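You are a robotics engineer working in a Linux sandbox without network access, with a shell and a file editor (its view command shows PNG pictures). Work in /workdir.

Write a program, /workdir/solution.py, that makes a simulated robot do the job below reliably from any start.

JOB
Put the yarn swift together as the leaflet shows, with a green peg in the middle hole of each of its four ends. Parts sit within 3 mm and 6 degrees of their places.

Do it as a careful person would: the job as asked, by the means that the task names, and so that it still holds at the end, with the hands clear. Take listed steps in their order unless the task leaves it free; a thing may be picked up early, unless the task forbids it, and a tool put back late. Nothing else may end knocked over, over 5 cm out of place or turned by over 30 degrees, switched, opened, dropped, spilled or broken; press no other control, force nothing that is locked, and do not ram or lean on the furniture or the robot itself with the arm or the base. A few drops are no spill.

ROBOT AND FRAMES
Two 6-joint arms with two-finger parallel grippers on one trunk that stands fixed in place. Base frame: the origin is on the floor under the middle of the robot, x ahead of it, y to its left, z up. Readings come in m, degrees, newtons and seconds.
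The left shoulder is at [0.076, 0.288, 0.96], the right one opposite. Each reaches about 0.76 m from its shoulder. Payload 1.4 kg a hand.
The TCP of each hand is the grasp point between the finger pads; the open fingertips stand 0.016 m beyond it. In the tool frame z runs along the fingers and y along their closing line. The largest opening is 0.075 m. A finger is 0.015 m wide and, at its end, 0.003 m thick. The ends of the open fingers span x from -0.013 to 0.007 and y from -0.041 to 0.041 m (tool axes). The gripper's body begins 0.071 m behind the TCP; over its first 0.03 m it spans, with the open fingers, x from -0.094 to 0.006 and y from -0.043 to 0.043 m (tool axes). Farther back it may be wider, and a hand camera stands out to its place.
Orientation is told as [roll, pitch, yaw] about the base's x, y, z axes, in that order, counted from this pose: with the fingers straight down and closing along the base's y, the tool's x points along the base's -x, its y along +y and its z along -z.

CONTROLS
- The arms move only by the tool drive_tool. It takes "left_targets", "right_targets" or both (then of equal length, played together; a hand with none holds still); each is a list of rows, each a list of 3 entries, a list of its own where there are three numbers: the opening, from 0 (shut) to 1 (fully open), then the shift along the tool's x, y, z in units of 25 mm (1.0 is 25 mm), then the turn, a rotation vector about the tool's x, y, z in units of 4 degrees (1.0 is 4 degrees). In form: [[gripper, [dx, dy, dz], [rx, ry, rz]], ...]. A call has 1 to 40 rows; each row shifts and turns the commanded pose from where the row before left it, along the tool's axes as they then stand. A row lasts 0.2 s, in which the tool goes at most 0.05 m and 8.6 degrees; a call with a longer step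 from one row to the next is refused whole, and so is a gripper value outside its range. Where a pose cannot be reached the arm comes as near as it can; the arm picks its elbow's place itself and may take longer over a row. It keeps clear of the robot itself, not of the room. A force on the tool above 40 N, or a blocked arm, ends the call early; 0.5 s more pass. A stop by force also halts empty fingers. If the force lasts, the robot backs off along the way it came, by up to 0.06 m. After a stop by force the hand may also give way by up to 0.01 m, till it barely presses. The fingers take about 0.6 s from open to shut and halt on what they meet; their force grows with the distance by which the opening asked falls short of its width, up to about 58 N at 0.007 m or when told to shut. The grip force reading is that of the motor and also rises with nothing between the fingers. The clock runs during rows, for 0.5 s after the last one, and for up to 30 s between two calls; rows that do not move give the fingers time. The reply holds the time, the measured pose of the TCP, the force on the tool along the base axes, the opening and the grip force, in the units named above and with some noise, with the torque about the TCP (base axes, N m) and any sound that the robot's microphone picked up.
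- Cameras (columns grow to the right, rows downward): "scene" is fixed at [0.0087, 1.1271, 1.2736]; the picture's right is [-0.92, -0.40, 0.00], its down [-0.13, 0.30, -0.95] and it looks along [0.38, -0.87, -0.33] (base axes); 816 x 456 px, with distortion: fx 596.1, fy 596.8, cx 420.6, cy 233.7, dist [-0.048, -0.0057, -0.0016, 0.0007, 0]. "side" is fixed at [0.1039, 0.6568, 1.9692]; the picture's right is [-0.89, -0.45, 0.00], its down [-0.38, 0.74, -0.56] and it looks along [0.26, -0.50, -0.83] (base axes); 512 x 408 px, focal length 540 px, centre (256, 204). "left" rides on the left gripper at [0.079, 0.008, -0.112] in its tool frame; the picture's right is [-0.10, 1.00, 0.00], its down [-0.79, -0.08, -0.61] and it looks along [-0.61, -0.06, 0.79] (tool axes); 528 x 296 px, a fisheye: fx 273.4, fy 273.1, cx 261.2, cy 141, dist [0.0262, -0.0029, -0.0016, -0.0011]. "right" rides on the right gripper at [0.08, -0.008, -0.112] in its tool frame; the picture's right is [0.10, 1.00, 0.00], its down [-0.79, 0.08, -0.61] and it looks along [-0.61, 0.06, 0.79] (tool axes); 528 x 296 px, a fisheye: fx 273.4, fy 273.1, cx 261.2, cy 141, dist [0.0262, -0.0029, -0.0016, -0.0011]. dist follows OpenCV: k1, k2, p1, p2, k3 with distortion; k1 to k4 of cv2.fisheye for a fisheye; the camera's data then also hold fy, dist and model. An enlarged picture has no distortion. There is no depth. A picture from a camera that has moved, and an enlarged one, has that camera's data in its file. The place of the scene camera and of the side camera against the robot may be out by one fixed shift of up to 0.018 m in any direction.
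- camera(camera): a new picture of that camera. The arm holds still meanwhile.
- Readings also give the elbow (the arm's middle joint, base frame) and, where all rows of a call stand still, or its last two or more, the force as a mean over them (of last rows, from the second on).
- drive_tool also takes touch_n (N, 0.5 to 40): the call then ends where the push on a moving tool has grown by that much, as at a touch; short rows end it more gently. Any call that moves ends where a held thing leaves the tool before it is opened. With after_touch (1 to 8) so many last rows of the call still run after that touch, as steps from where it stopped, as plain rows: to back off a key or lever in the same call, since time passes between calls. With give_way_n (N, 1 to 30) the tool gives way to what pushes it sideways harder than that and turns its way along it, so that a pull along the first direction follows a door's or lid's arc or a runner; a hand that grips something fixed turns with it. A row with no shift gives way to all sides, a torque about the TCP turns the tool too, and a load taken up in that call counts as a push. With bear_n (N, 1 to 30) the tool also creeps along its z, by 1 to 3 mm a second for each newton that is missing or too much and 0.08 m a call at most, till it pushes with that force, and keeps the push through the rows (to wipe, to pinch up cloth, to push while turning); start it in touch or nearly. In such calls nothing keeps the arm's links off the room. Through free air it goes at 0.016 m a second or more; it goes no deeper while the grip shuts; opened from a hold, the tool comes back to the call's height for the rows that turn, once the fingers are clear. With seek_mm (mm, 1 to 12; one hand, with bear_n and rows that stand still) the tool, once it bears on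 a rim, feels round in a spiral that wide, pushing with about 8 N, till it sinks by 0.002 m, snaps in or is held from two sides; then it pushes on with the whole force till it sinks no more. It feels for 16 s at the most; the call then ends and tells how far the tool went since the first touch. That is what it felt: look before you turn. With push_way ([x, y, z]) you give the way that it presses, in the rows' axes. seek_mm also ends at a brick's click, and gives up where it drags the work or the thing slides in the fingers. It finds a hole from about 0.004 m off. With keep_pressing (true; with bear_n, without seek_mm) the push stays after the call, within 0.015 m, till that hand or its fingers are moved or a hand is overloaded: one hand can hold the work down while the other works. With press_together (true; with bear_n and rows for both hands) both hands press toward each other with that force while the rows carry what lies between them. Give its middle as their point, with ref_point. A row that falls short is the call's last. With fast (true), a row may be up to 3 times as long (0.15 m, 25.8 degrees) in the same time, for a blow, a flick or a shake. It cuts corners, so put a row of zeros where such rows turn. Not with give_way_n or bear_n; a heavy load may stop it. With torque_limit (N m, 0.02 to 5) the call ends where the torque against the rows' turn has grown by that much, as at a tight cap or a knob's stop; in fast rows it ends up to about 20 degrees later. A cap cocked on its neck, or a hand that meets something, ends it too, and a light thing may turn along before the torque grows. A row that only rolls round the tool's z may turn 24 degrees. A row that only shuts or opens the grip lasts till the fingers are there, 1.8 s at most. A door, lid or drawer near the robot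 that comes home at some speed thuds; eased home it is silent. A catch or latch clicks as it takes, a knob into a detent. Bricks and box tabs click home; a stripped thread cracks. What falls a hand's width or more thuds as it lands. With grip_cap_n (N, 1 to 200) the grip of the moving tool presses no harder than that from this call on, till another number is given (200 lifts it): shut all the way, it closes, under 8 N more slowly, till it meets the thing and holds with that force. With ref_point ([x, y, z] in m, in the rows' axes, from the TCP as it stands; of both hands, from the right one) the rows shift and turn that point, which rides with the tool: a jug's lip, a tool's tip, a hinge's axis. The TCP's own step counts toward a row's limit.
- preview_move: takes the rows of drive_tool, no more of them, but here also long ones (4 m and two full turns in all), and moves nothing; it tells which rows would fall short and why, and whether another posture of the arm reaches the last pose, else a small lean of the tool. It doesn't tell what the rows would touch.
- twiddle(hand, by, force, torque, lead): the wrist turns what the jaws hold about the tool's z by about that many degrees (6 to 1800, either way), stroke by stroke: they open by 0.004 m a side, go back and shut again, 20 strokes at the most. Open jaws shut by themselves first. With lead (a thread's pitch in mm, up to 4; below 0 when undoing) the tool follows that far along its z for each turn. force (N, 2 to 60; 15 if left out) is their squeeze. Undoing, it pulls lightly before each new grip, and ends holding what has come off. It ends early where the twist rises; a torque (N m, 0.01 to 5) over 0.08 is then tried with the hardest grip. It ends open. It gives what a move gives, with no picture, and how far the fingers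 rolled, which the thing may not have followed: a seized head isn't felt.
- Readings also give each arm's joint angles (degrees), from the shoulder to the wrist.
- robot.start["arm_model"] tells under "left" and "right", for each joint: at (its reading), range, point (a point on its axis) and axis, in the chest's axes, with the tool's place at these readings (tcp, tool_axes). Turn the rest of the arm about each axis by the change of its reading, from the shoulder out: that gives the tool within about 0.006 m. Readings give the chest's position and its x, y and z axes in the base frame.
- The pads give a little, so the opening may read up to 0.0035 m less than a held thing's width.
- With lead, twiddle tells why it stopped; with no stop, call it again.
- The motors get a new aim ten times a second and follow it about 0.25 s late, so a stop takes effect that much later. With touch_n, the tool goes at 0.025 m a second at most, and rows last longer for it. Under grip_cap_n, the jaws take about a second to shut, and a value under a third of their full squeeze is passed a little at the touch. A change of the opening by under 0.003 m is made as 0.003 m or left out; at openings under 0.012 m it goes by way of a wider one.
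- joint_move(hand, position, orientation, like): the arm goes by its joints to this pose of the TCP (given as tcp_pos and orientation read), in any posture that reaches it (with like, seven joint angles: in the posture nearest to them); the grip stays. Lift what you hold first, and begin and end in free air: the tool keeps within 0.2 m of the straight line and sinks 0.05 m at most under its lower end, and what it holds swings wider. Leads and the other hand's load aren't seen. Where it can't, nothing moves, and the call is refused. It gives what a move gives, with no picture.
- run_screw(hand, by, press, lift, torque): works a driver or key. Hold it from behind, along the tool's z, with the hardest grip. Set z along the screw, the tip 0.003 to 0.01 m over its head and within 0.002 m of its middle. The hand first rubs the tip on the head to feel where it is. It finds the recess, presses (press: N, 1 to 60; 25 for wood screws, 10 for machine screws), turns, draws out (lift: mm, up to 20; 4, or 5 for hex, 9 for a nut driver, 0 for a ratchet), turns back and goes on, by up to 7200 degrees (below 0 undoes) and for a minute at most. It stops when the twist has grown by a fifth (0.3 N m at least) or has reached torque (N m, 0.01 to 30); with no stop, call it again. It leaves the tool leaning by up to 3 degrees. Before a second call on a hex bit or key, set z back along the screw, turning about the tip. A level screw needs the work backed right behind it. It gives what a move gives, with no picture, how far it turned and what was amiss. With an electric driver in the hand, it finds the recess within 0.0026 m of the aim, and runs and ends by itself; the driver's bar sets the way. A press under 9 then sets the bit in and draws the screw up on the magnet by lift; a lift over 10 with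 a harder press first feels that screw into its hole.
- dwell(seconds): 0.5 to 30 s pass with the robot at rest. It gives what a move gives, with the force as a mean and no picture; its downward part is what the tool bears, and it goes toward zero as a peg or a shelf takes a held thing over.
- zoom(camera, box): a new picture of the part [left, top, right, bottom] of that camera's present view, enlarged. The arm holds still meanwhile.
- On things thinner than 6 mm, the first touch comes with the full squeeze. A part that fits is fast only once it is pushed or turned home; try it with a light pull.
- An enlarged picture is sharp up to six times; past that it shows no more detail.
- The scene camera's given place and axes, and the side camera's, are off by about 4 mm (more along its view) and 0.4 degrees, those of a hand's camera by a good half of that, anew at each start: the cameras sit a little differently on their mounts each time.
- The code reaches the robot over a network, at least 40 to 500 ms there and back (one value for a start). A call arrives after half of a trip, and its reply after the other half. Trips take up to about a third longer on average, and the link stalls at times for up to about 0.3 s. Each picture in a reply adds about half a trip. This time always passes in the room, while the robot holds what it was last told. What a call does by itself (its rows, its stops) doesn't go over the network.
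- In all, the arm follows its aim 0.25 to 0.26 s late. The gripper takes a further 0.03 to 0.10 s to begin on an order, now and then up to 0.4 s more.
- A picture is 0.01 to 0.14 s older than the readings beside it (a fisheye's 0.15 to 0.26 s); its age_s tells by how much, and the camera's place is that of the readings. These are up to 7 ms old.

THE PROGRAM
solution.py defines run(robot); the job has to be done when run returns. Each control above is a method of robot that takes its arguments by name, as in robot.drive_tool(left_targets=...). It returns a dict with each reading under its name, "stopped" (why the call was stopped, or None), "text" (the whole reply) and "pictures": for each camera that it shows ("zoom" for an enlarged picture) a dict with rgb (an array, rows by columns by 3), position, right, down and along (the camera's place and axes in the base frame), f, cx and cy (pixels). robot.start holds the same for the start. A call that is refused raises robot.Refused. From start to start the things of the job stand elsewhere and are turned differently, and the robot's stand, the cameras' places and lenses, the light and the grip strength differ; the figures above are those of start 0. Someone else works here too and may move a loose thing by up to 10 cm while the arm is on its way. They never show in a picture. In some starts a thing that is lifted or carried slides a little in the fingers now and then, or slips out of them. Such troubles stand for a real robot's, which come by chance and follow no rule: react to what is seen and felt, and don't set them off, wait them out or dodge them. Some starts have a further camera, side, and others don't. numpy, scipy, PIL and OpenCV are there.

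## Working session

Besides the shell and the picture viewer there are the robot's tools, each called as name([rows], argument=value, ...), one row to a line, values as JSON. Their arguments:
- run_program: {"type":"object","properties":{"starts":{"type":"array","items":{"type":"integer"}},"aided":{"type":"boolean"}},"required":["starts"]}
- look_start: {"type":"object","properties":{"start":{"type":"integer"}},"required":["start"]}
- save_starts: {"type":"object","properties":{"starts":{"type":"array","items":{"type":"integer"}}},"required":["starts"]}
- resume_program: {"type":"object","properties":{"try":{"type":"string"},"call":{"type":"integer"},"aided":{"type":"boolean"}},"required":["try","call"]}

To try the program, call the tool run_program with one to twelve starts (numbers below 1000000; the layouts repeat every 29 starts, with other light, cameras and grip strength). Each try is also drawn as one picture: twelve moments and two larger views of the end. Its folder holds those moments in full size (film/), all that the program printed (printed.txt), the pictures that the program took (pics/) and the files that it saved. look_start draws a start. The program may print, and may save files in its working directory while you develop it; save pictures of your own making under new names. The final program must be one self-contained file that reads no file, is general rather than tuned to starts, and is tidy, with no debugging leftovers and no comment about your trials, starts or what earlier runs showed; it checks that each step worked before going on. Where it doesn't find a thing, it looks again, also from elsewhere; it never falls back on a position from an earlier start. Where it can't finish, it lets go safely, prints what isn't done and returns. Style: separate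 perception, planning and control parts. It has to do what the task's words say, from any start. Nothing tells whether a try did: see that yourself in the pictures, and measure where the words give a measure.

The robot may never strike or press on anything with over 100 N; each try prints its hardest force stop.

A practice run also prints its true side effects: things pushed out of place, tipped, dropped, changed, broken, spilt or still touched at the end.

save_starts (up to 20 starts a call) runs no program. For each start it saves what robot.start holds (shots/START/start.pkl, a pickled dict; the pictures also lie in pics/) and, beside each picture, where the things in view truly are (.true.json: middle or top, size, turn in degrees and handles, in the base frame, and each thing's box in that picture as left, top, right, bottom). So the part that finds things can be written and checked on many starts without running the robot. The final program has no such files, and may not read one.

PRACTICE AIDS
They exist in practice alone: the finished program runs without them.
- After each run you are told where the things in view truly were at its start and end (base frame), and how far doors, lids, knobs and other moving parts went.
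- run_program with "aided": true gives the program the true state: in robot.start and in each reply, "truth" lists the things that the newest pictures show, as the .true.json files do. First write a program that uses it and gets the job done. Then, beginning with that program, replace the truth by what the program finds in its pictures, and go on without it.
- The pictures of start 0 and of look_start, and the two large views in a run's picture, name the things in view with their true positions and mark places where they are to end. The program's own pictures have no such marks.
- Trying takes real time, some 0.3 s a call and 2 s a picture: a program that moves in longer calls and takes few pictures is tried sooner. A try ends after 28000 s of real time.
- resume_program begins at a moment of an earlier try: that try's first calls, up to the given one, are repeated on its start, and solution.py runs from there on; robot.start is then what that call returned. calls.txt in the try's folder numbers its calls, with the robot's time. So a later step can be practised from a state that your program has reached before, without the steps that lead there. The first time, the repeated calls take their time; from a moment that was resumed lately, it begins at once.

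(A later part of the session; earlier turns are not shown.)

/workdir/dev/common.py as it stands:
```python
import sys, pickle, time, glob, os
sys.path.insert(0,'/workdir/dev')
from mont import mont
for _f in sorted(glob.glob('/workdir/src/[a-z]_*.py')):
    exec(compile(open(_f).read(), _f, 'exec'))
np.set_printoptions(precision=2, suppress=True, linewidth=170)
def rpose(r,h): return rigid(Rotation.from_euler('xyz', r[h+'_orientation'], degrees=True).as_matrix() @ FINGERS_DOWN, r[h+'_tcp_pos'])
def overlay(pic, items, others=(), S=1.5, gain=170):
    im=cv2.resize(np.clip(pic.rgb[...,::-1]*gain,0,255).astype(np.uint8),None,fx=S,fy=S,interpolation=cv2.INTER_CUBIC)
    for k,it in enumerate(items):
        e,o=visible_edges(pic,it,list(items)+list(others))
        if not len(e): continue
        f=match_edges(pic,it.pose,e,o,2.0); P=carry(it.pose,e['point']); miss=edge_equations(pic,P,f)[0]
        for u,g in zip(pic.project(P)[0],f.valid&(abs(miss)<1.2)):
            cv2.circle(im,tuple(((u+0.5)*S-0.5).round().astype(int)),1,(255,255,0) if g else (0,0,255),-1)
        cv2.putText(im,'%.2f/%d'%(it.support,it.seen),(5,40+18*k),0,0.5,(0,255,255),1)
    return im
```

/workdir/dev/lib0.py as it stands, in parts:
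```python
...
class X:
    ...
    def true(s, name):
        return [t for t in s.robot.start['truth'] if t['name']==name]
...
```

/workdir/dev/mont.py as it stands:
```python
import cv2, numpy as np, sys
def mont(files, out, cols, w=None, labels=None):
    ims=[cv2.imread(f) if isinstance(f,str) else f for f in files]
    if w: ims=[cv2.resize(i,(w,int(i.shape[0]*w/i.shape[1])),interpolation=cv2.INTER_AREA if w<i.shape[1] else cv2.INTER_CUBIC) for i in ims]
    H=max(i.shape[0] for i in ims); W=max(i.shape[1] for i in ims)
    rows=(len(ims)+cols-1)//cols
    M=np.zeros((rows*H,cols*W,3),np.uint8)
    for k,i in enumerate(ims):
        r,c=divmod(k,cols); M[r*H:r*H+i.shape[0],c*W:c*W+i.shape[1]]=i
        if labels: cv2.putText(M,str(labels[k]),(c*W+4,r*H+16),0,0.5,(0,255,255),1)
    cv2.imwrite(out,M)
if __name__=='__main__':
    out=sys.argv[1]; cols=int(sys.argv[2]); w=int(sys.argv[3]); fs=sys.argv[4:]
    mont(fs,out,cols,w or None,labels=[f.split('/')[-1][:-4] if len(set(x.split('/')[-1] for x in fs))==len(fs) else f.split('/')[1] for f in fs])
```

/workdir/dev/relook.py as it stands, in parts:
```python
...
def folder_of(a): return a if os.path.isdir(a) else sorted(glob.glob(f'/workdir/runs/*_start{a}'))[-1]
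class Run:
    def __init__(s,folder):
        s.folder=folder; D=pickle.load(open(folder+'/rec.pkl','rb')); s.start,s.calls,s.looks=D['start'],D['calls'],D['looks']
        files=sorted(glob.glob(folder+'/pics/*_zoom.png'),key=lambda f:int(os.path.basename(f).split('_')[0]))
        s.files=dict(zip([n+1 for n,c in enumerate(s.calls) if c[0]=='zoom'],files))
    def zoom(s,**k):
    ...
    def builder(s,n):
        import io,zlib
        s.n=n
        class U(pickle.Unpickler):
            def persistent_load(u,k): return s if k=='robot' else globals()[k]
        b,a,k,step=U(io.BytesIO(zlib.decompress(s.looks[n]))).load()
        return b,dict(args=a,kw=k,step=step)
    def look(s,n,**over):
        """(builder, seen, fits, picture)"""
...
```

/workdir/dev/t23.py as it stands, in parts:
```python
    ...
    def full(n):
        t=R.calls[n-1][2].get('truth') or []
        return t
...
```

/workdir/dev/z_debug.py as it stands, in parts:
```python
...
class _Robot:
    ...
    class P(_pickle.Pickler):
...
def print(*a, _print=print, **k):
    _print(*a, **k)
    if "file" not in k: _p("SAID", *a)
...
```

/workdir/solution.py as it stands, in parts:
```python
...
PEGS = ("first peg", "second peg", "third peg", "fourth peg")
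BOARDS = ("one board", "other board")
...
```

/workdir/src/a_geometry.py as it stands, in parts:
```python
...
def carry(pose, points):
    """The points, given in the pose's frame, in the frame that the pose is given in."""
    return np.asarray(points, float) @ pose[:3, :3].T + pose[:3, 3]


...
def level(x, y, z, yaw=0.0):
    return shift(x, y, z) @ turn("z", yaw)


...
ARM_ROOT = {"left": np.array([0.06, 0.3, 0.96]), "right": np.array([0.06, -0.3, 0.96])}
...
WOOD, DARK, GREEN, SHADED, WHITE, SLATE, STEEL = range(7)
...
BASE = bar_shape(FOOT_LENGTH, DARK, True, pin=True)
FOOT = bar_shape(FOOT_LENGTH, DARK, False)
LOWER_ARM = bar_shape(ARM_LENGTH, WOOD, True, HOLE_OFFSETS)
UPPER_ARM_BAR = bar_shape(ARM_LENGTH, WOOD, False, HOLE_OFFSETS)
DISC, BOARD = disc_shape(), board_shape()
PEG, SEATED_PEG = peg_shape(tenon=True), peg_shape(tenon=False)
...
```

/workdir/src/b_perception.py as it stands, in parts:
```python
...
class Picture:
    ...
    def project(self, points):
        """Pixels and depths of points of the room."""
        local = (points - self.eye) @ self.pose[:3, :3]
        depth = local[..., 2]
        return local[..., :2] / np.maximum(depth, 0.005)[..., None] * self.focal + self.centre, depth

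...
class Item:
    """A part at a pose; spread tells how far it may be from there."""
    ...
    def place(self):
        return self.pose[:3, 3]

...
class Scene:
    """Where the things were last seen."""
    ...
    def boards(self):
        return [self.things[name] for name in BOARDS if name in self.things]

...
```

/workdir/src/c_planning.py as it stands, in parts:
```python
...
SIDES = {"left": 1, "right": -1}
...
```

View /workdir/dev/m1.png

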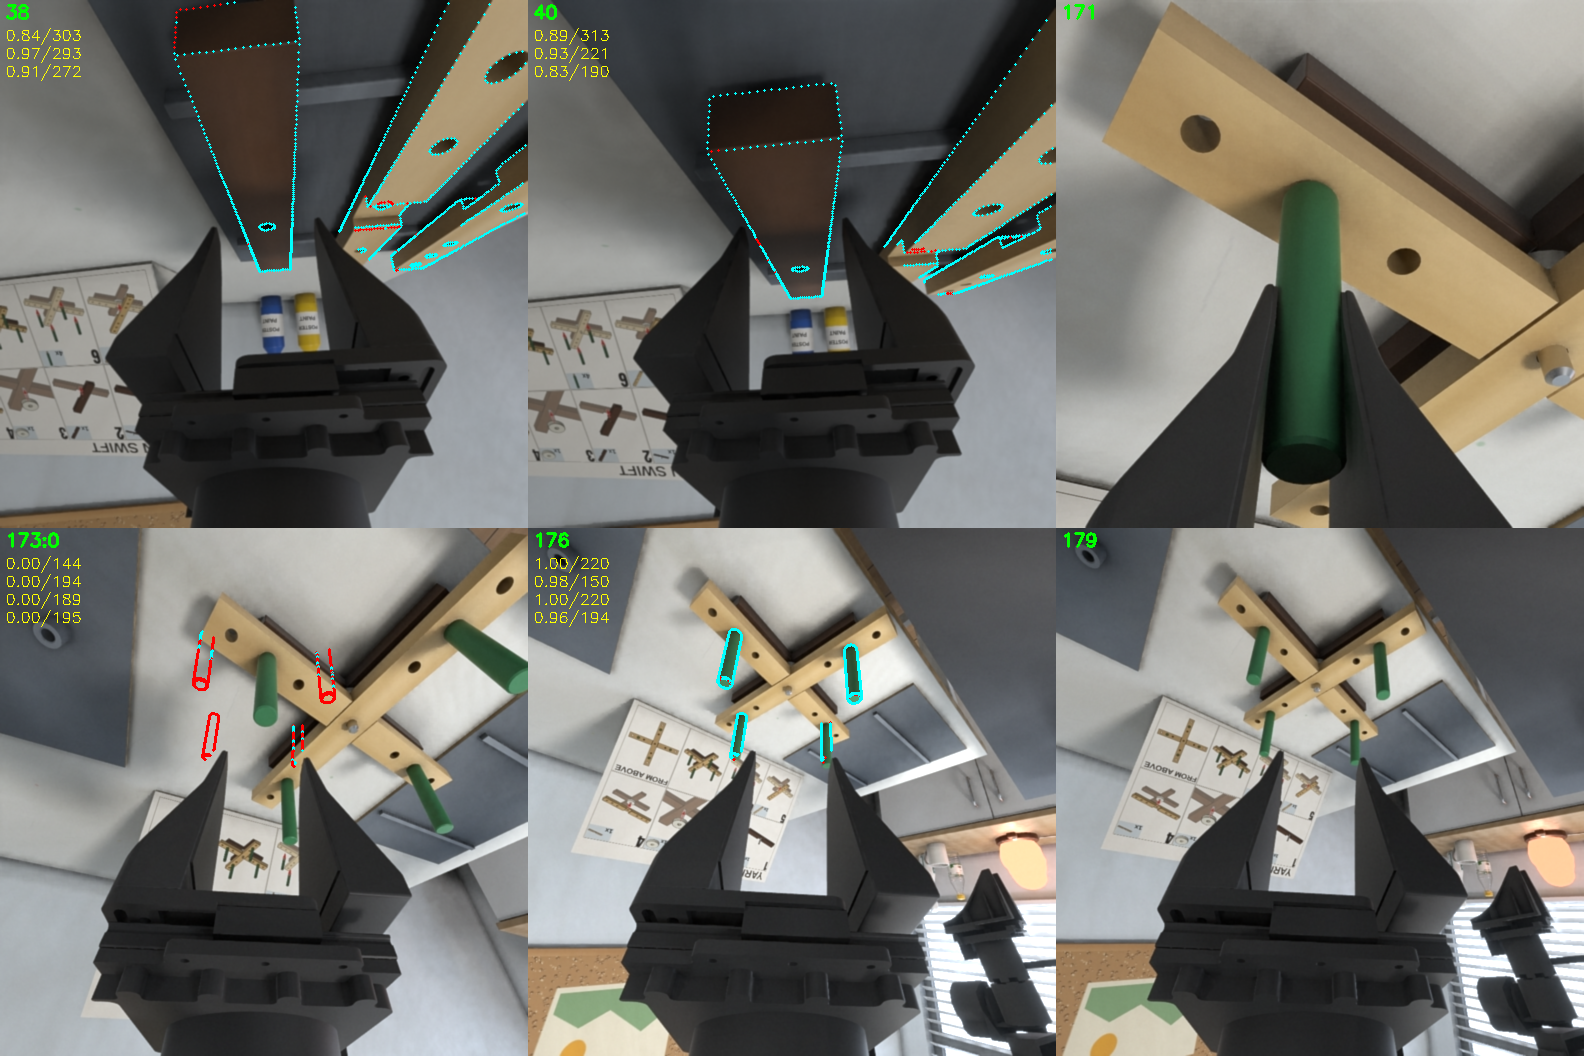

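```bash
cd /workdir; sed -i "s/s.files=dict(zip(\[n+1 for n,c in enumerate(s.calls) if c\[0\]=='zoom'\],files))/s.files=dict(zip([n+1 for n,c in enumerate(s.calls) if c[0]=='zoom'][::-1],files[::-1]))/" dev/relook.py; sed -n '/STEP disc/,$p' runs/027_start3/trace.txt | grep -v "nudge\|jaw" | cut -c1-130 | head -70; head -24 runs/027_start7/trace.txt | cut -c1-220; cat dev/a.txt
```

```text
STEP disc #70 seat [0.468 0.047 0.764] yaw -0 errors [0.0 -0.1 0.1 0.7 0.7 8.5][5 4 -1] [-0.2 -0.1 -0.1 -0.1 0.4 -0.3][1 1 1]
TAKE disc #70 t=111.8 right tilt 42 x-10 spins 345 45 cost 28 at [0.650 -0.141 0.752]
  #74 r di99 W[4 3] grasp[-2.1 -0.4 61.4][-0.5 0.2 0.4]
  #76 r di86 W[3 2] grasp[0.3 1.4 22.6][-0.1 -0.2 -0.1]
  #78 r di82 W[2 1] grasp[1.4 2.4 1.0][0.1 0.1 -0.1]
  #80 r di81 W[4 0] grasp[-0.7 2.0 -0.4][0.3 -0.3 -0.2]
  #82 r di81 W[4 0] grasp[-0.2 1.4 -0.8][-0.1 -0.1 0.3]
  #85 r di82 W[4 0] h21.3 m[221.5 -140.3] l2.7 t0.0
  #87 r ba85 di72 ft58 W[3 2] h59.4 m[-9.8 -43.6] l2.4 t0.0 hand[-1.1 -0.6 1.0][-1.2 3.8 -0.3]
  #89 r ba96 di75 ft83 W[3 2] h59.1 m[2.0 -0.8] l0.8 t0.0 hand[-1.3 -0.6 0.9][-1.6 3.9 -0.3]
  #91 r ba99 di78 ft79 W[3 2] h48.2 m[1.5 1.2] l6.3 t0.0
  #93 r ba97 di77 ft93 W[3 2] h46.0 m[-2.1 0.2] l1.7 t0.0
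  #95 r ba96 di71 ft81 W[4 2] h44.6 m[0.4 0.8] l0.7 t0.0
   > dive [0.0 0.0]
  #97 r ba95 di69 ft79 W[4 1] h43.1 m[3.1 1.1] l1.0 t0.0
  #99 r ba95 di72 ft81 W[4 2] h46.2 m[0.7 1.6] l0.7 t0.0
  #101 r ba98 di72 ft81 W[3 2] h47.4 m[0.7 -0.2] l1.6 t0.0
  #103 r ba96 di74 ft90 W[3 2] h50.9 m[1.0 -1.2] l0.4 t0.0
  #105 r ba95 di74 ft86 W[3 2] h48.9 m[1.0 -1.0] l0.1 t0.0
  #107 r ba97 di72 ft79 W[3 2] h45.6 m[-1.6 0.0] l1.4 t0.0
  #109 r ba97 di76 ft81 W[4 1] h46.9 m[1.1 2.7] l1.0 t0.0
  #111 r ba94 di75 ft84 W[4 0] h46.8 m[-0.6 1.2] l0.4 t0.0
  #113 r ba97 di76 ft81 W[4 0] h47.3 m[1.0 -0.6] l0.4 t0.0
   > dive [0.0 0.0]
  #115 r ba95 di70 ft76 W[3 1] h43.8 m[3.2 -1.2] l0.8 t0.0
  #117 r ba94 di73 ft80 W[4 1] h43.9 m[0.7 -0.9] l0.2 t0.0
  #119 r ba92 di73 ft78 W[3 2] h42.8 m[-2.5 -1.9] l1.9 t0.0
  #121 r ba95 di72 ft74 W[4 2] h47.8 m[-0.2 1.0] l0.8 t0.0
  #123 r ba96 di72 ft79 W[4 2] h48.8 m[-0.2 0.5] l0.5 t0.0
   > dive [0.0 0.0]
  #125 r ba97 di73 ft77 W[3 1] h43.7 m[1.7 0.0] l0.7 t0.0
  #127 r ba96 di68 ft72 W[3 1] h43.1 m[3.2 -0.9] l1.0 t0.0
  #129 r ba97 di70 ft78 W[4 2] h44.2 m[1.5 -0.2] l0.9 t0.0
  #131 r ba93 di71 ft77 W[3 2] h46.2 m[-0.3 -0.7] l0.3 t0.0
  #133 r ba92 di70 ft78 W[3 2] h45.7 m[-1.4 -0.7] l3.9 t0.0 hand[-3.8 0.2 2.2][1.4 3.8 -0.4]
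  #135 r ba96 di72 ft78 W[4 2] h47.4 m[-0.7 0.3] l0.2 t0.0 hand[-3.8 0.1 2.3][1.3 3.5 -0.4]
   > dive [0.0 0.0]
  #137 r ba94 di78 ft78 W[3 2] h45.4 m[2.5 0.1] l1.0 t0.0 hand[-3.8 0.2 2.3][1.3 3.4 -0.4]
  #139 r ba94 di75 ft79 W[5 3] h45.3 m[-1.8 0.7] l0.3 t0.0 hand[-3.8 0.3 2.4][1.5 3.2 -0.4]
  #141 r ba96 di77 ft75 W[4 2] h49.7 m[3.0 0.7] l0.4 t0.0 hand[-4.0 0.2 2.3][1.2 3.7 -0.4]
  #143 r ba94 di74 ft80 W[5 1] h46.3 m[0.2 1.3] l0.3 t0.0 hand[-4.0 0.0 2.3][1.0 3.8 -0.4]
  #145 r ba96 di72 ft76 W[4 1] h46.6 m[-0.1 -0.1] l0.1 t0.0 hand[-4.0 -0.0 2.3][1.0 3.7 -0.4]
   > dive [0.0 0.0]
  #147 r ba94 di76 ft74 W[4 0] h44.4 m[1.4 -0.3] l0.5 t0.0 hand[-4.1 0.0 2.3][0.8 3.8 -0.4]
  #149 r ba94 di79 ft71 W[4 0] h44.4 m[4.1 -0.4] l2.1 t0.0 hand[-4.0 0.3 2.5][1.2 3.2 -0.4]
  #151 r ba96 di78 ft79 W[4 1] h44.8 m[2.7 -0.1] l5.1 t0.0
  #153 r ba95 di76 ft83 W[4 2] h45.7 m[-3.9 -0.9] l2.7 t0.0
  #155 r ba93 di74 ft81 W[4 1] h44.2 m[-0.5 -0.7] l4.2 t0.0 hand[-4.3 -1.4 1.7][-2.0 4.6 -0.4]
  #157 r ba94 di71 ft73 W[5 1] h43.9 m[-0.9 0.8] l0.4 t0.0 hand[-4.3 -1.4 1.6][-1.7 4.6 -0.2]
  #159 r ba93 di70 ft79 W[4 1] h46.5 m[0.5 0.7] l5.0 t0.0
  #161 r ba99 di65 ft94 W[3 2] h51.9 m[1.7 -2.9] l3.8 t0.0 hand[-4.3 -1.6 1.5][-1.7 4.3 -0.4]
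  #163 r ba92 di74 ft78 W[4 1] h43.5 m[-1.0 -0.1] l1.8 t0.0 hand[-4.5 -1.5 1.8][-2.0 5.3 -0.3]
  #165 r ba96 di73 ft78 W[4 1] h43.9 m[-1.3 0.8] l0.3 t0.0 hand[-4.6 -1.4 1.6][-1.7 5.3 -0.3]
  #167 r ba96 di70 ft80 W[4 0] h45.2 m[-0.7 0.1] l0.3 t0.0 hand[-4.6 -1.9 1.5][-1.9 5.5 -0.1]
   > dive [0.0 0.0]
  #169 r ba98 di76 ft72 W[4 0] h46.0 m[4.0 0.9] l4.5 t0.0
  #171 r ba96 di69 ft83 W[4 1] h46.8 m[0.7 1.1] l4.0 t0.0
  #173 r ba98 di70 ft77 W[3 2] h55.7 m[3.0 -1.4] l3.1 t0.0
  #175 r ba97 di68 ft82 W[3 2] h45.0 m[-1.6 0.7] l0.7 t0.0
  #177 r ba97 di62 ft74 W[3 1] h45.2 m[0.6 -0.1] l2.1 t0.0 hand[-3.9 0.5 1.9][0.9 2.8 -0.5]
  #179 r ba92 di69 ft75 W[4 1] h44.1 m[0.7 2.1] l1.5 t0.0
  #181 r ba95 di71 ft75 W[5 1] h46.1 m[-2.2 1.2] l0.5 t0.0
  #183 r ba96 di68 ft79 W[4 1] h50.6 m[2.7 -1.6] l0.7 t0.0
  #185 r ba95 di67 ft77 W[3 2] h48.6 m[0.5 -1.8] l0.5 t0.0
  #187 r ba95 di65 ft77 W[3 2] h44.9 m[-1.7 -0.8] l0.3 t0.0
  #189 r ba95 di74 ft81 W[3 2] h45.0 m[-1.6 0.1] l4.1 t0.0 hand[-4.6 0.6 2.3][1.2 4.8 -1.1]
  #191 r ba91 di83 ft82 W[4 2] h44.3 m[0.5 1.4] l0.3 t0.0 hand[-4.6 -0.1 2.5][1.2 4.8 -1.1]
   > dive [0.0 0.0]
  #193 r ba95 di86 ft77 W[4 0] h44.4 m[2.9 1.6] l1.5 t0.0 hand[-4.6 0.1 2.6][0.9 4.3 -1.1]
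  #195 r ba94 di85 ft81 W[4 1] h45.5 m[-0.2 1.9] l1.6 t0.0 hand[-4.5 0.3 2.8][1.5 3.6 -1.1]
   > survey
  #3 r ba67 p198 p296 di65 W[-18 -0]
      ba[0.452 0.068 0.750]y50l0.1 p1[0.405 -0.301 0.765]y-1l1.5 p2[0.394 -0.205 0.765]y-1l0.2 di[0.956 0.367 0.751]y-1l5.5
  #6 l ft99 lo99 W[3 7]
      ft[0.404 0.287 0.758]y7l1.0 lo[0.394 0.367 0.761]y6l0.5
  #9 r ba71 p297 di62 W[-2 -15]
      
  #12 l ft99 lo99 B191 p399 p497 W[3 5]
      B1[0.421 -0.259 0.746]y3l0.2 p3[0.423 -0.297 0.764]y-1l0.3 p4[0.318 -0.204 0.765]y-1l0.3
  #15 r 
      
  #18 l ft98 lo99 W[1 3]
      
  #21 r p397 p494 W[-17 -2]
      
  #24 l di86 B298 up96 W[7 -5]
      B2[0.392 0.355 0.746]y4l0.3 up[0.392 0.435 0.760]y3l0.5
STEP base #24 seat [0.360 0.000 0.749] yaw 60 errors [-0.5 0.2 0.1 0.1 -1.4 -2.0][3 4 2] [0.4 0.9 0.4 -3.5 -2.0 -3.1][-10 -1 9]
TAKE base #24 t=59.1 right tilt 15 x-48 spins 0 0 cost 1 at [0.474 0.055 0.749]
     jaw 52 -> 52.0
  #28 r ba70 W[-15 -13] grasp[-13.5 -5.1 66.1][-0.5 -0.3 -0.5]
     nudge err[-1.4 -0.3 0.1] lag[-1.3 1.1 -1.7] F[-1 -1 0] w52.0
  #30 r ba74 W[-13 -9] grasp[-8.6 -0.6 24.9][0.3 0.5 0.2]
     nudge err[0.1 2.2 0.0] lag[-0.3 1.3 -1.8] F[0 0 -0] w52.0
032_start29 missing [] dup 1 worst [(3, 'p1'), (3, 'p3'), (4, 'p2')]
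    left [-0.2 -1.9  1.1 -0.   1.   0.5]    right [ 0.4 -0.9  0.6 -2.6  2.6  4.2]
032_start29 missing [] dup 1 worst [(7, 'p1'), (7, 'p2'), (8, 'di')]
    left [-0.5 -0.1 -1.   2.   0.2  7. ]    right [-0.1  1.  -1.7  6.  -0.1  2.9]
032_start29 missing [] dup 1 worst [(5, 'p4'), (6, 'lo'), (6, 'up')]
    left [-1.4 -2.1 -0.9 -2.3  0.4 -5.7]    right [ 1.1 -0.7  0.8 -0.9 -0.  -6.7]
032_start29 missing [] dup 1 worst [(10, 'p2'), (11, 'di'), (11, 'p1')]
032_start30 missing [] dup 0 worst [(4, 'p4'), (5, 'ba'), (5, 'p2')]
    left [ 0.1  1.  -0.4  9.9 -1.  -0. ]    right [-0.9 -1.3  1.9  4.6  1.  -5.7]
032_start30 missing [] dup 0 worst [(5, 'p3'), (5, 'p4'), (6, 'up')]
    left [-0.3  1.6  1.6 -4.8 -1.1 -0.1]    right [-0.2 -0.7 -1.1  5.4  2.2  0.3]
032_start30 missing [] dup 0 worst [(13, 'p2'), (13, 'p3'), (13, 'p4')]
    left [-0.9  1.  -1.2  1.4  0.2  0.7]    right [-0.7  0.6  0.2  0.5 -1.5 -4. ]
032_start30 missing [] dup 0 worst [(4, 'di'), (4, 'ft'), (5, 'ba')]
032_start31 missing [] dup 1 worst [(3, 'p3'), (3, 'p4'), (3, 'up')]
    left [ 0.5  0.4  1.6 -1.7  4.6 15.8]    right [-1.4  0.6  1.1  2.  -2.5 -1.8]
032_start31 missing [] dup 2 worst [(63, 'ft'), (69, 'lo'), (70, 'B2')]
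    left [-1.3 -0.2  0.  -5.   2.7  5.3]    right [  0.6   0.8   2.  -13.8  -0.4  -8.3]
032_start31 missing [] dup 1 worst [(7, 'p3'), (7, 'p4'), (8, 'di')]
    left [-0.4  1.8 -0.1  1.2 -0.1 -8.5]    right [-0.1 -0.6 -0.8  2.5 -1.9  3.6]
032_start31 missing [] dup 1 worst [(10, 'B2'), (10, 'lo'), (11, 'up')]
032_start32 missing [] dup 1 worst [(5, 'p1'), (6, 'p3'), (10, 'ba')]
    left [ 0.9 -0.5 -1.3 -2.7 -2.4 -1.1]    right [-0.4  0.5  0.1 -8.1  0.5 -7.5]
032_start32 missing [] dup 1 worst [(8, 'p2'), (9, 'p3'), (10, 'p1')]
    left [-0.1  0.1  0.7  4.3  2.7 -5.5]    right [ 0.6  1.4  0.6 -4.1 -0.3 -9.3]
032_start32 missing [] dup 1 worst [(16, 'ba'), (16, 'ft'), (16, 'lo')]
```

```bash
cd /workdir/dev; cat > zo.py <<'EOF'
"""zo.py sSTART call ... : enlarged overlays round the held part (or the step's part)"""
from relook import *
ims=[]; R=None
for a in sys.argv[1:]:
    if a.startswith('s'): R=Run(folder_of(a[1:])); continue
    n=int(a); b,seen,fits,q=R.look(n); step=R.builder(n)[1]['step']; it=b.scene.things[step.name]
    S=float(os.environ.get('S',2.5)); h=int(250/S); u=q.project(it.place[None])[0][0].round().astype(int).clip(h,528-h)
    im=overlay(q,[b.scene.things[k] for k in seen],[v for k,v in b.scene.things.items() if k not in seen and v.shape is not BOARD],S=S)
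    raw=overlay(q,[],S=S)
    crop=lambda m:m[int((u[1]-h)*S):int((u[1]-h)*S)+490,int((u[0]-h)*S):int((u[0]-h)*S)+490].copy()
    im=np.vstack([crop(raw),crop(im)]); cv2.putText(im,a+' %.2f'%it.support,(5,18),0,0.6,(0,255,0),2); ims.append(im)
    print(n,{k:round(b.scene.things[k].support,2) for k in seen})
mont(ims,'/workdir/dev/m1.png',min(4,len(ims)))
EOF
python3 zo.py s../runs/027_start3 85 95 97 135
```

```text
85 {'disc': np.float64(0.82)}
95 {'base': np.float64(0.96), 'cross foot': np.float64(0.81), 'disc': np.float64(0.71)}
97 {'base': np.float64(0.95), 'cross foot': np.float64(0.79), 'disc': np.float64(0.69)}
135 {'base': np.float64(0.96), 'cross foot': np.float64(0.78), 'disc': np.float64(0.72)}
```

View /workdir/dev/m1.png

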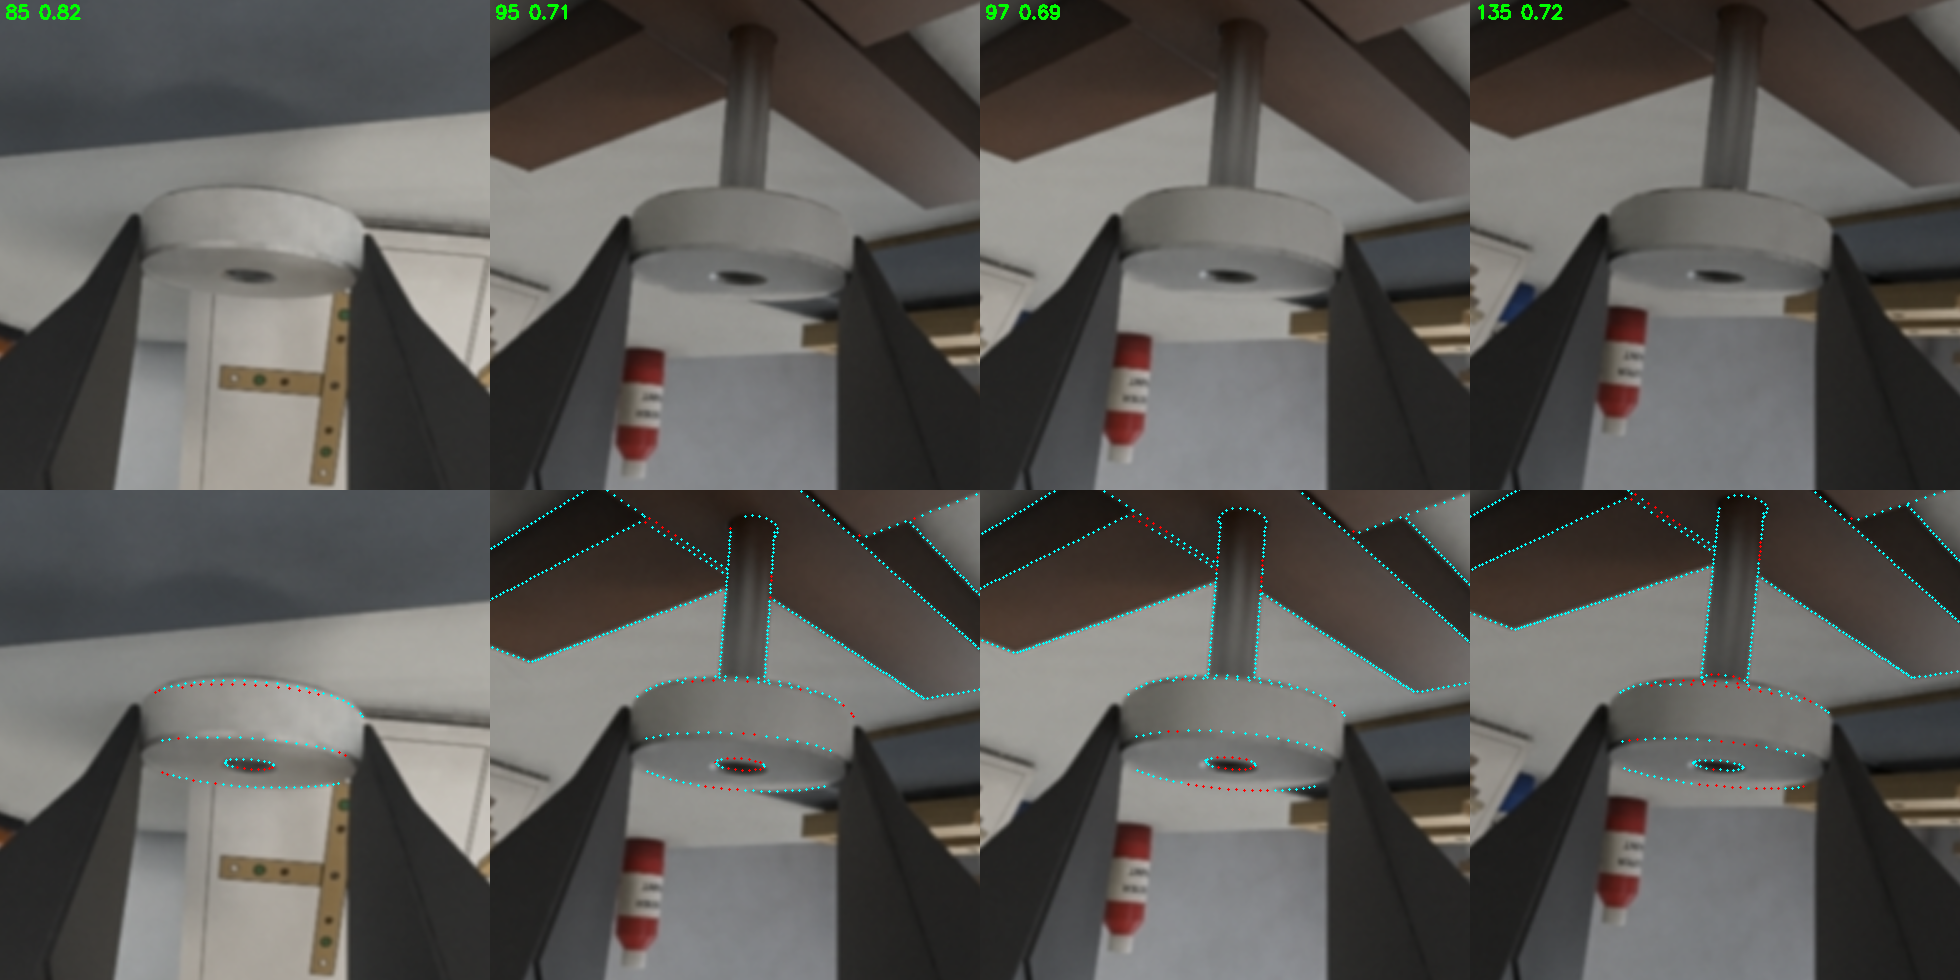

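```bash
cd /workdir/dev; cat t10.py; ls ../shots; grep -c . a.txt; grep -B1 -E "\(([2-9][0-9]|[0-9]{3}), |missing \['" a.txt | tail -30
```

```text
from common import *
import json
def layout(s):
    seen={}
    for f in glob.glob(f'shots/{s}/pics/*.true.json'):
        d=json.load(open(f)); d=d.get('things',d) if isinstance(d,dict) else d
        for t in d: seen[(t['name'],tuple(t['centre']))]=t
    sc=Scene(); pegs=list(PEGS); boards=list(BOARDS)
    for t in seen.values():
        n=t['name']; x,y,z=t['centre']
        if n=='swift base': sc.things['base']=Item(BASE,level(x,y,0.749,t['yaw']))
        elif n=='dark cross foot': sc.things['cross foot']=Item(FOOT,level(x,y,z,t['yaw']))
        elif n=='swift arm': sc.things['lower arm' if t['tilt']<90 else 'upper arm']=Item(LOWER_ARM if t['tilt']<90 else UPPER_ARM_BAR,level(x,y,z,t['yaw']))
        elif n=='bearing disc': sc.things['disc']=Item(DISC,level(x,y,z))
        elif 'peg board' in n or 'bar board' in n: sc.things[boards.pop(0)]=Item(BOARD,level(x,y,0.746,t['yaw']+90))
        elif 'yarn peg' in n: sc.things[pegs.pop(0)]=Item(SEATED_PEG,level(x,y,0.764))
    return sc
if __name__=='__main__':
  arms=[ArmModel('left'),ArmModel('right')]
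  for s in range(19):
    sc=layout(s); t0=time.time()
    if len(sc.things)<11: print(s,'missing',set(SHAPES)-set(sc.things))
    if 'base' not in sc.things or 'cross foot' not in sc.things or len(sc.boards())<2: continue
    site=plan_site(arms,sc); b=sc.things['base']; t1=time.time()-t0
    out='%2d %.1fs base %.2f %.2f %4.0f -> '%(s,t1,*b.place[:2],yaw_of(b.pose))+('stay' if site is None else '%.2f %.2f %4.0f'%(*site[:2,3],yaw_of(site)))
    W=b.pose if site is None else site
    steps=([('base',W)] if site is not None else [])+[('cross foot',W@turn('z',90)),('disc',W@shift(z=DISC_SEAT)),('lower arm',W@shift(z=ARM_SEAT)),('upper arm',W@shift(z=ARM_SEAT)@turn('z',90))]+[(p,W@turn('z',90*k)@shift(PEG_HOLE,0,ARM_SEAT+0.009)) for k,p in enumerate(PEGS)]
    for n,seat in steps:
        if n not in sc.things: continue
        p=plan_transfer(arms,sc.things[n],seat,sc.besides(n))
        if p is None: out+=' | %s NONE'%n[:4]
        else:
            a=arms[p.side=='right']
            out+=' | %s %s%.0f m%.0f/%.0f c%.0f'%(n[:2],p.side[0],lean_of(p.grip.tool),a.margin(sc.things[n].pose@turn('z',p.spin)@p.grip.tool),a.margin(seat@turn('z',p.seat_spin)@p.grip.tool),p.cost)
        sc.things[n].pose=seat
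    print(out)
0
1
10
11
12
13
14
15
16
17
18
2
3
4
5
6
7
8
9
42
    left [ 0.5  0.4  1.6 -1.7  4.6 15.8]    right [-1.4  0.6  1.1  2.  -2.5 -1.8]
032_start31 missing [] dup 2 worst [(63, 'ft'), (69, 'lo'), (70, 'B2')]
--
032_start33 missing [] dup 1 worst [(10, 'di'), (10, 'p1'), (10, 'p3')]
032_start34 missing ['di'] dup 1 worst [(3, 'p2'), (3, 'p3'), (4, 'ba')]
    left [-0.2 -0.2 -0.5  4.   2.1  0.9]    right [-0.4  0.8 -1.1 -3.1 -1.4 -1.5]
032_start34 missing ['di'] dup 1 worst [(7, 'p2'), (7, 'up'), (8, 'ft')]
    left [-0.4 -0.1  0.7  2.5  0.3 -2.3]    right [ 0.1  1.5  1.4 -5.5 -3.7 -6.7]
032_start34 missing ['di'] dup 1 worst [(7, 'lo'), (7, 'p2'), (9, 'ft')]
    left [ 0.3 -0.1 -0.4  1.   1.7 -2.5]    right [ 0.3 -0.9 -1.1  9.6 -0.3  1.4]
032_start34 missing ['B2', 'di'] dup 1 worst [(12, 'ba'), (12, 'p3'), (13, 'p2')]
```

```bash
cd /workdir/dev; cat > t10.py <<'EOF'
from common import *
import json
def layout(s):
    seen={}
    for f in glob.glob(f'/workdir/shots/{s}/pics/*.true.json'):
        d=json.load(open(f)); d=d.get('things',d) if isinstance(d,dict) else d
        for t in d: seen[(t['name'],tuple(t['centre']))]=t
    sc=Scene(); pegs=list(PEGS); boards=list(BOARDS)
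    for t in seen.values():
        n=t['name']; x,y,z=t['centre']
        if n=='swift base': sc.things['base']=Item(BASE,level(x,y,0.749,t['yaw']))
        elif n=='dark cross foot': sc.things['cross foot']=Item(FOOT,level(x,y,z,t['yaw']))
        elif n=='swift arm': sc.things['lower arm' if t['tilt']<90 else 'upper arm']=Item(LOWER_ARM if t['tilt']<90 else UPPER_ARM_BAR,level(x,y,z,t['yaw']))
        elif n=='bearing disc': sc.things['disc']=Item(DISC,level(x,y,z))
        elif 'peg board' in n or 'bar board' in n: sc.things[boards.pop(0)]=Item(BOARD,level(x,y,0.746,t['yaw']+90))
        elif 'yarn peg' in n: sc.things[pegs.pop(0)]=Item(SEATED_PEG,level(x,y,0.764))
    return sc
if __name__=='__main__':
  ims=[]
  for s in range(19):
    sc=layout(s); im=np.full((300,420,3),255,np.uint8)
    px=lambda P:np.c_[210-P[:,1]*300,300-(P[:,0])*300].round().astype(int)
    for n,it in sc.things.items():
        for u in px(carry(it.pose,it.shape.edges['point'])): cv2.circle(im,tuple(u),0,{WOOD:(0,160,220),DARK:(0,0,120),GREEN:(0,140,0),WHITE:(255,0,0),SLATE:(90,90,90)}[it.shape.colour],-1)
    for side in SIDES: cv2.circle(im,tuple(px(ARM_ROOT[side][None])[0]),int(0.62*300),(200,200,200),1)
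    cv2.putText(im,str(s),(5,20),0,0.7,(0,0,0),2); cv2.rectangle(im,(0,0),(419,299),(0,0,0)); ims.append(im)
  mont(ims,'/workdir/dev/m2.png',4)
EOF
python3 t10.py; ORDER='[0,7,2,3]' python3 sv.py 34
```

```text
  v0 r 3.2s *B199/5 *ba87/8 *p198/5 *p299/6 *p399/3 *p490/2 | [-0.  -1.3  2.5]
  v7 l 3.9s *B298/1 *ft96/2 *lo99/1 *up99/1 | [ 2.2 -0.8  1.6]
  v2 r 0.4s ba79/6 p199/4 p299/5 p399/3 p499/2 | [-0.1 -1.   3.3]
  v3 r 0.3s ba75/6 p299/4 | [-0.1 -0.9  3.4]
032_start34 missing ['di'] dup 1 worst [(5, 'p1'), (5, 'p2'), (6, 'ba')]
```

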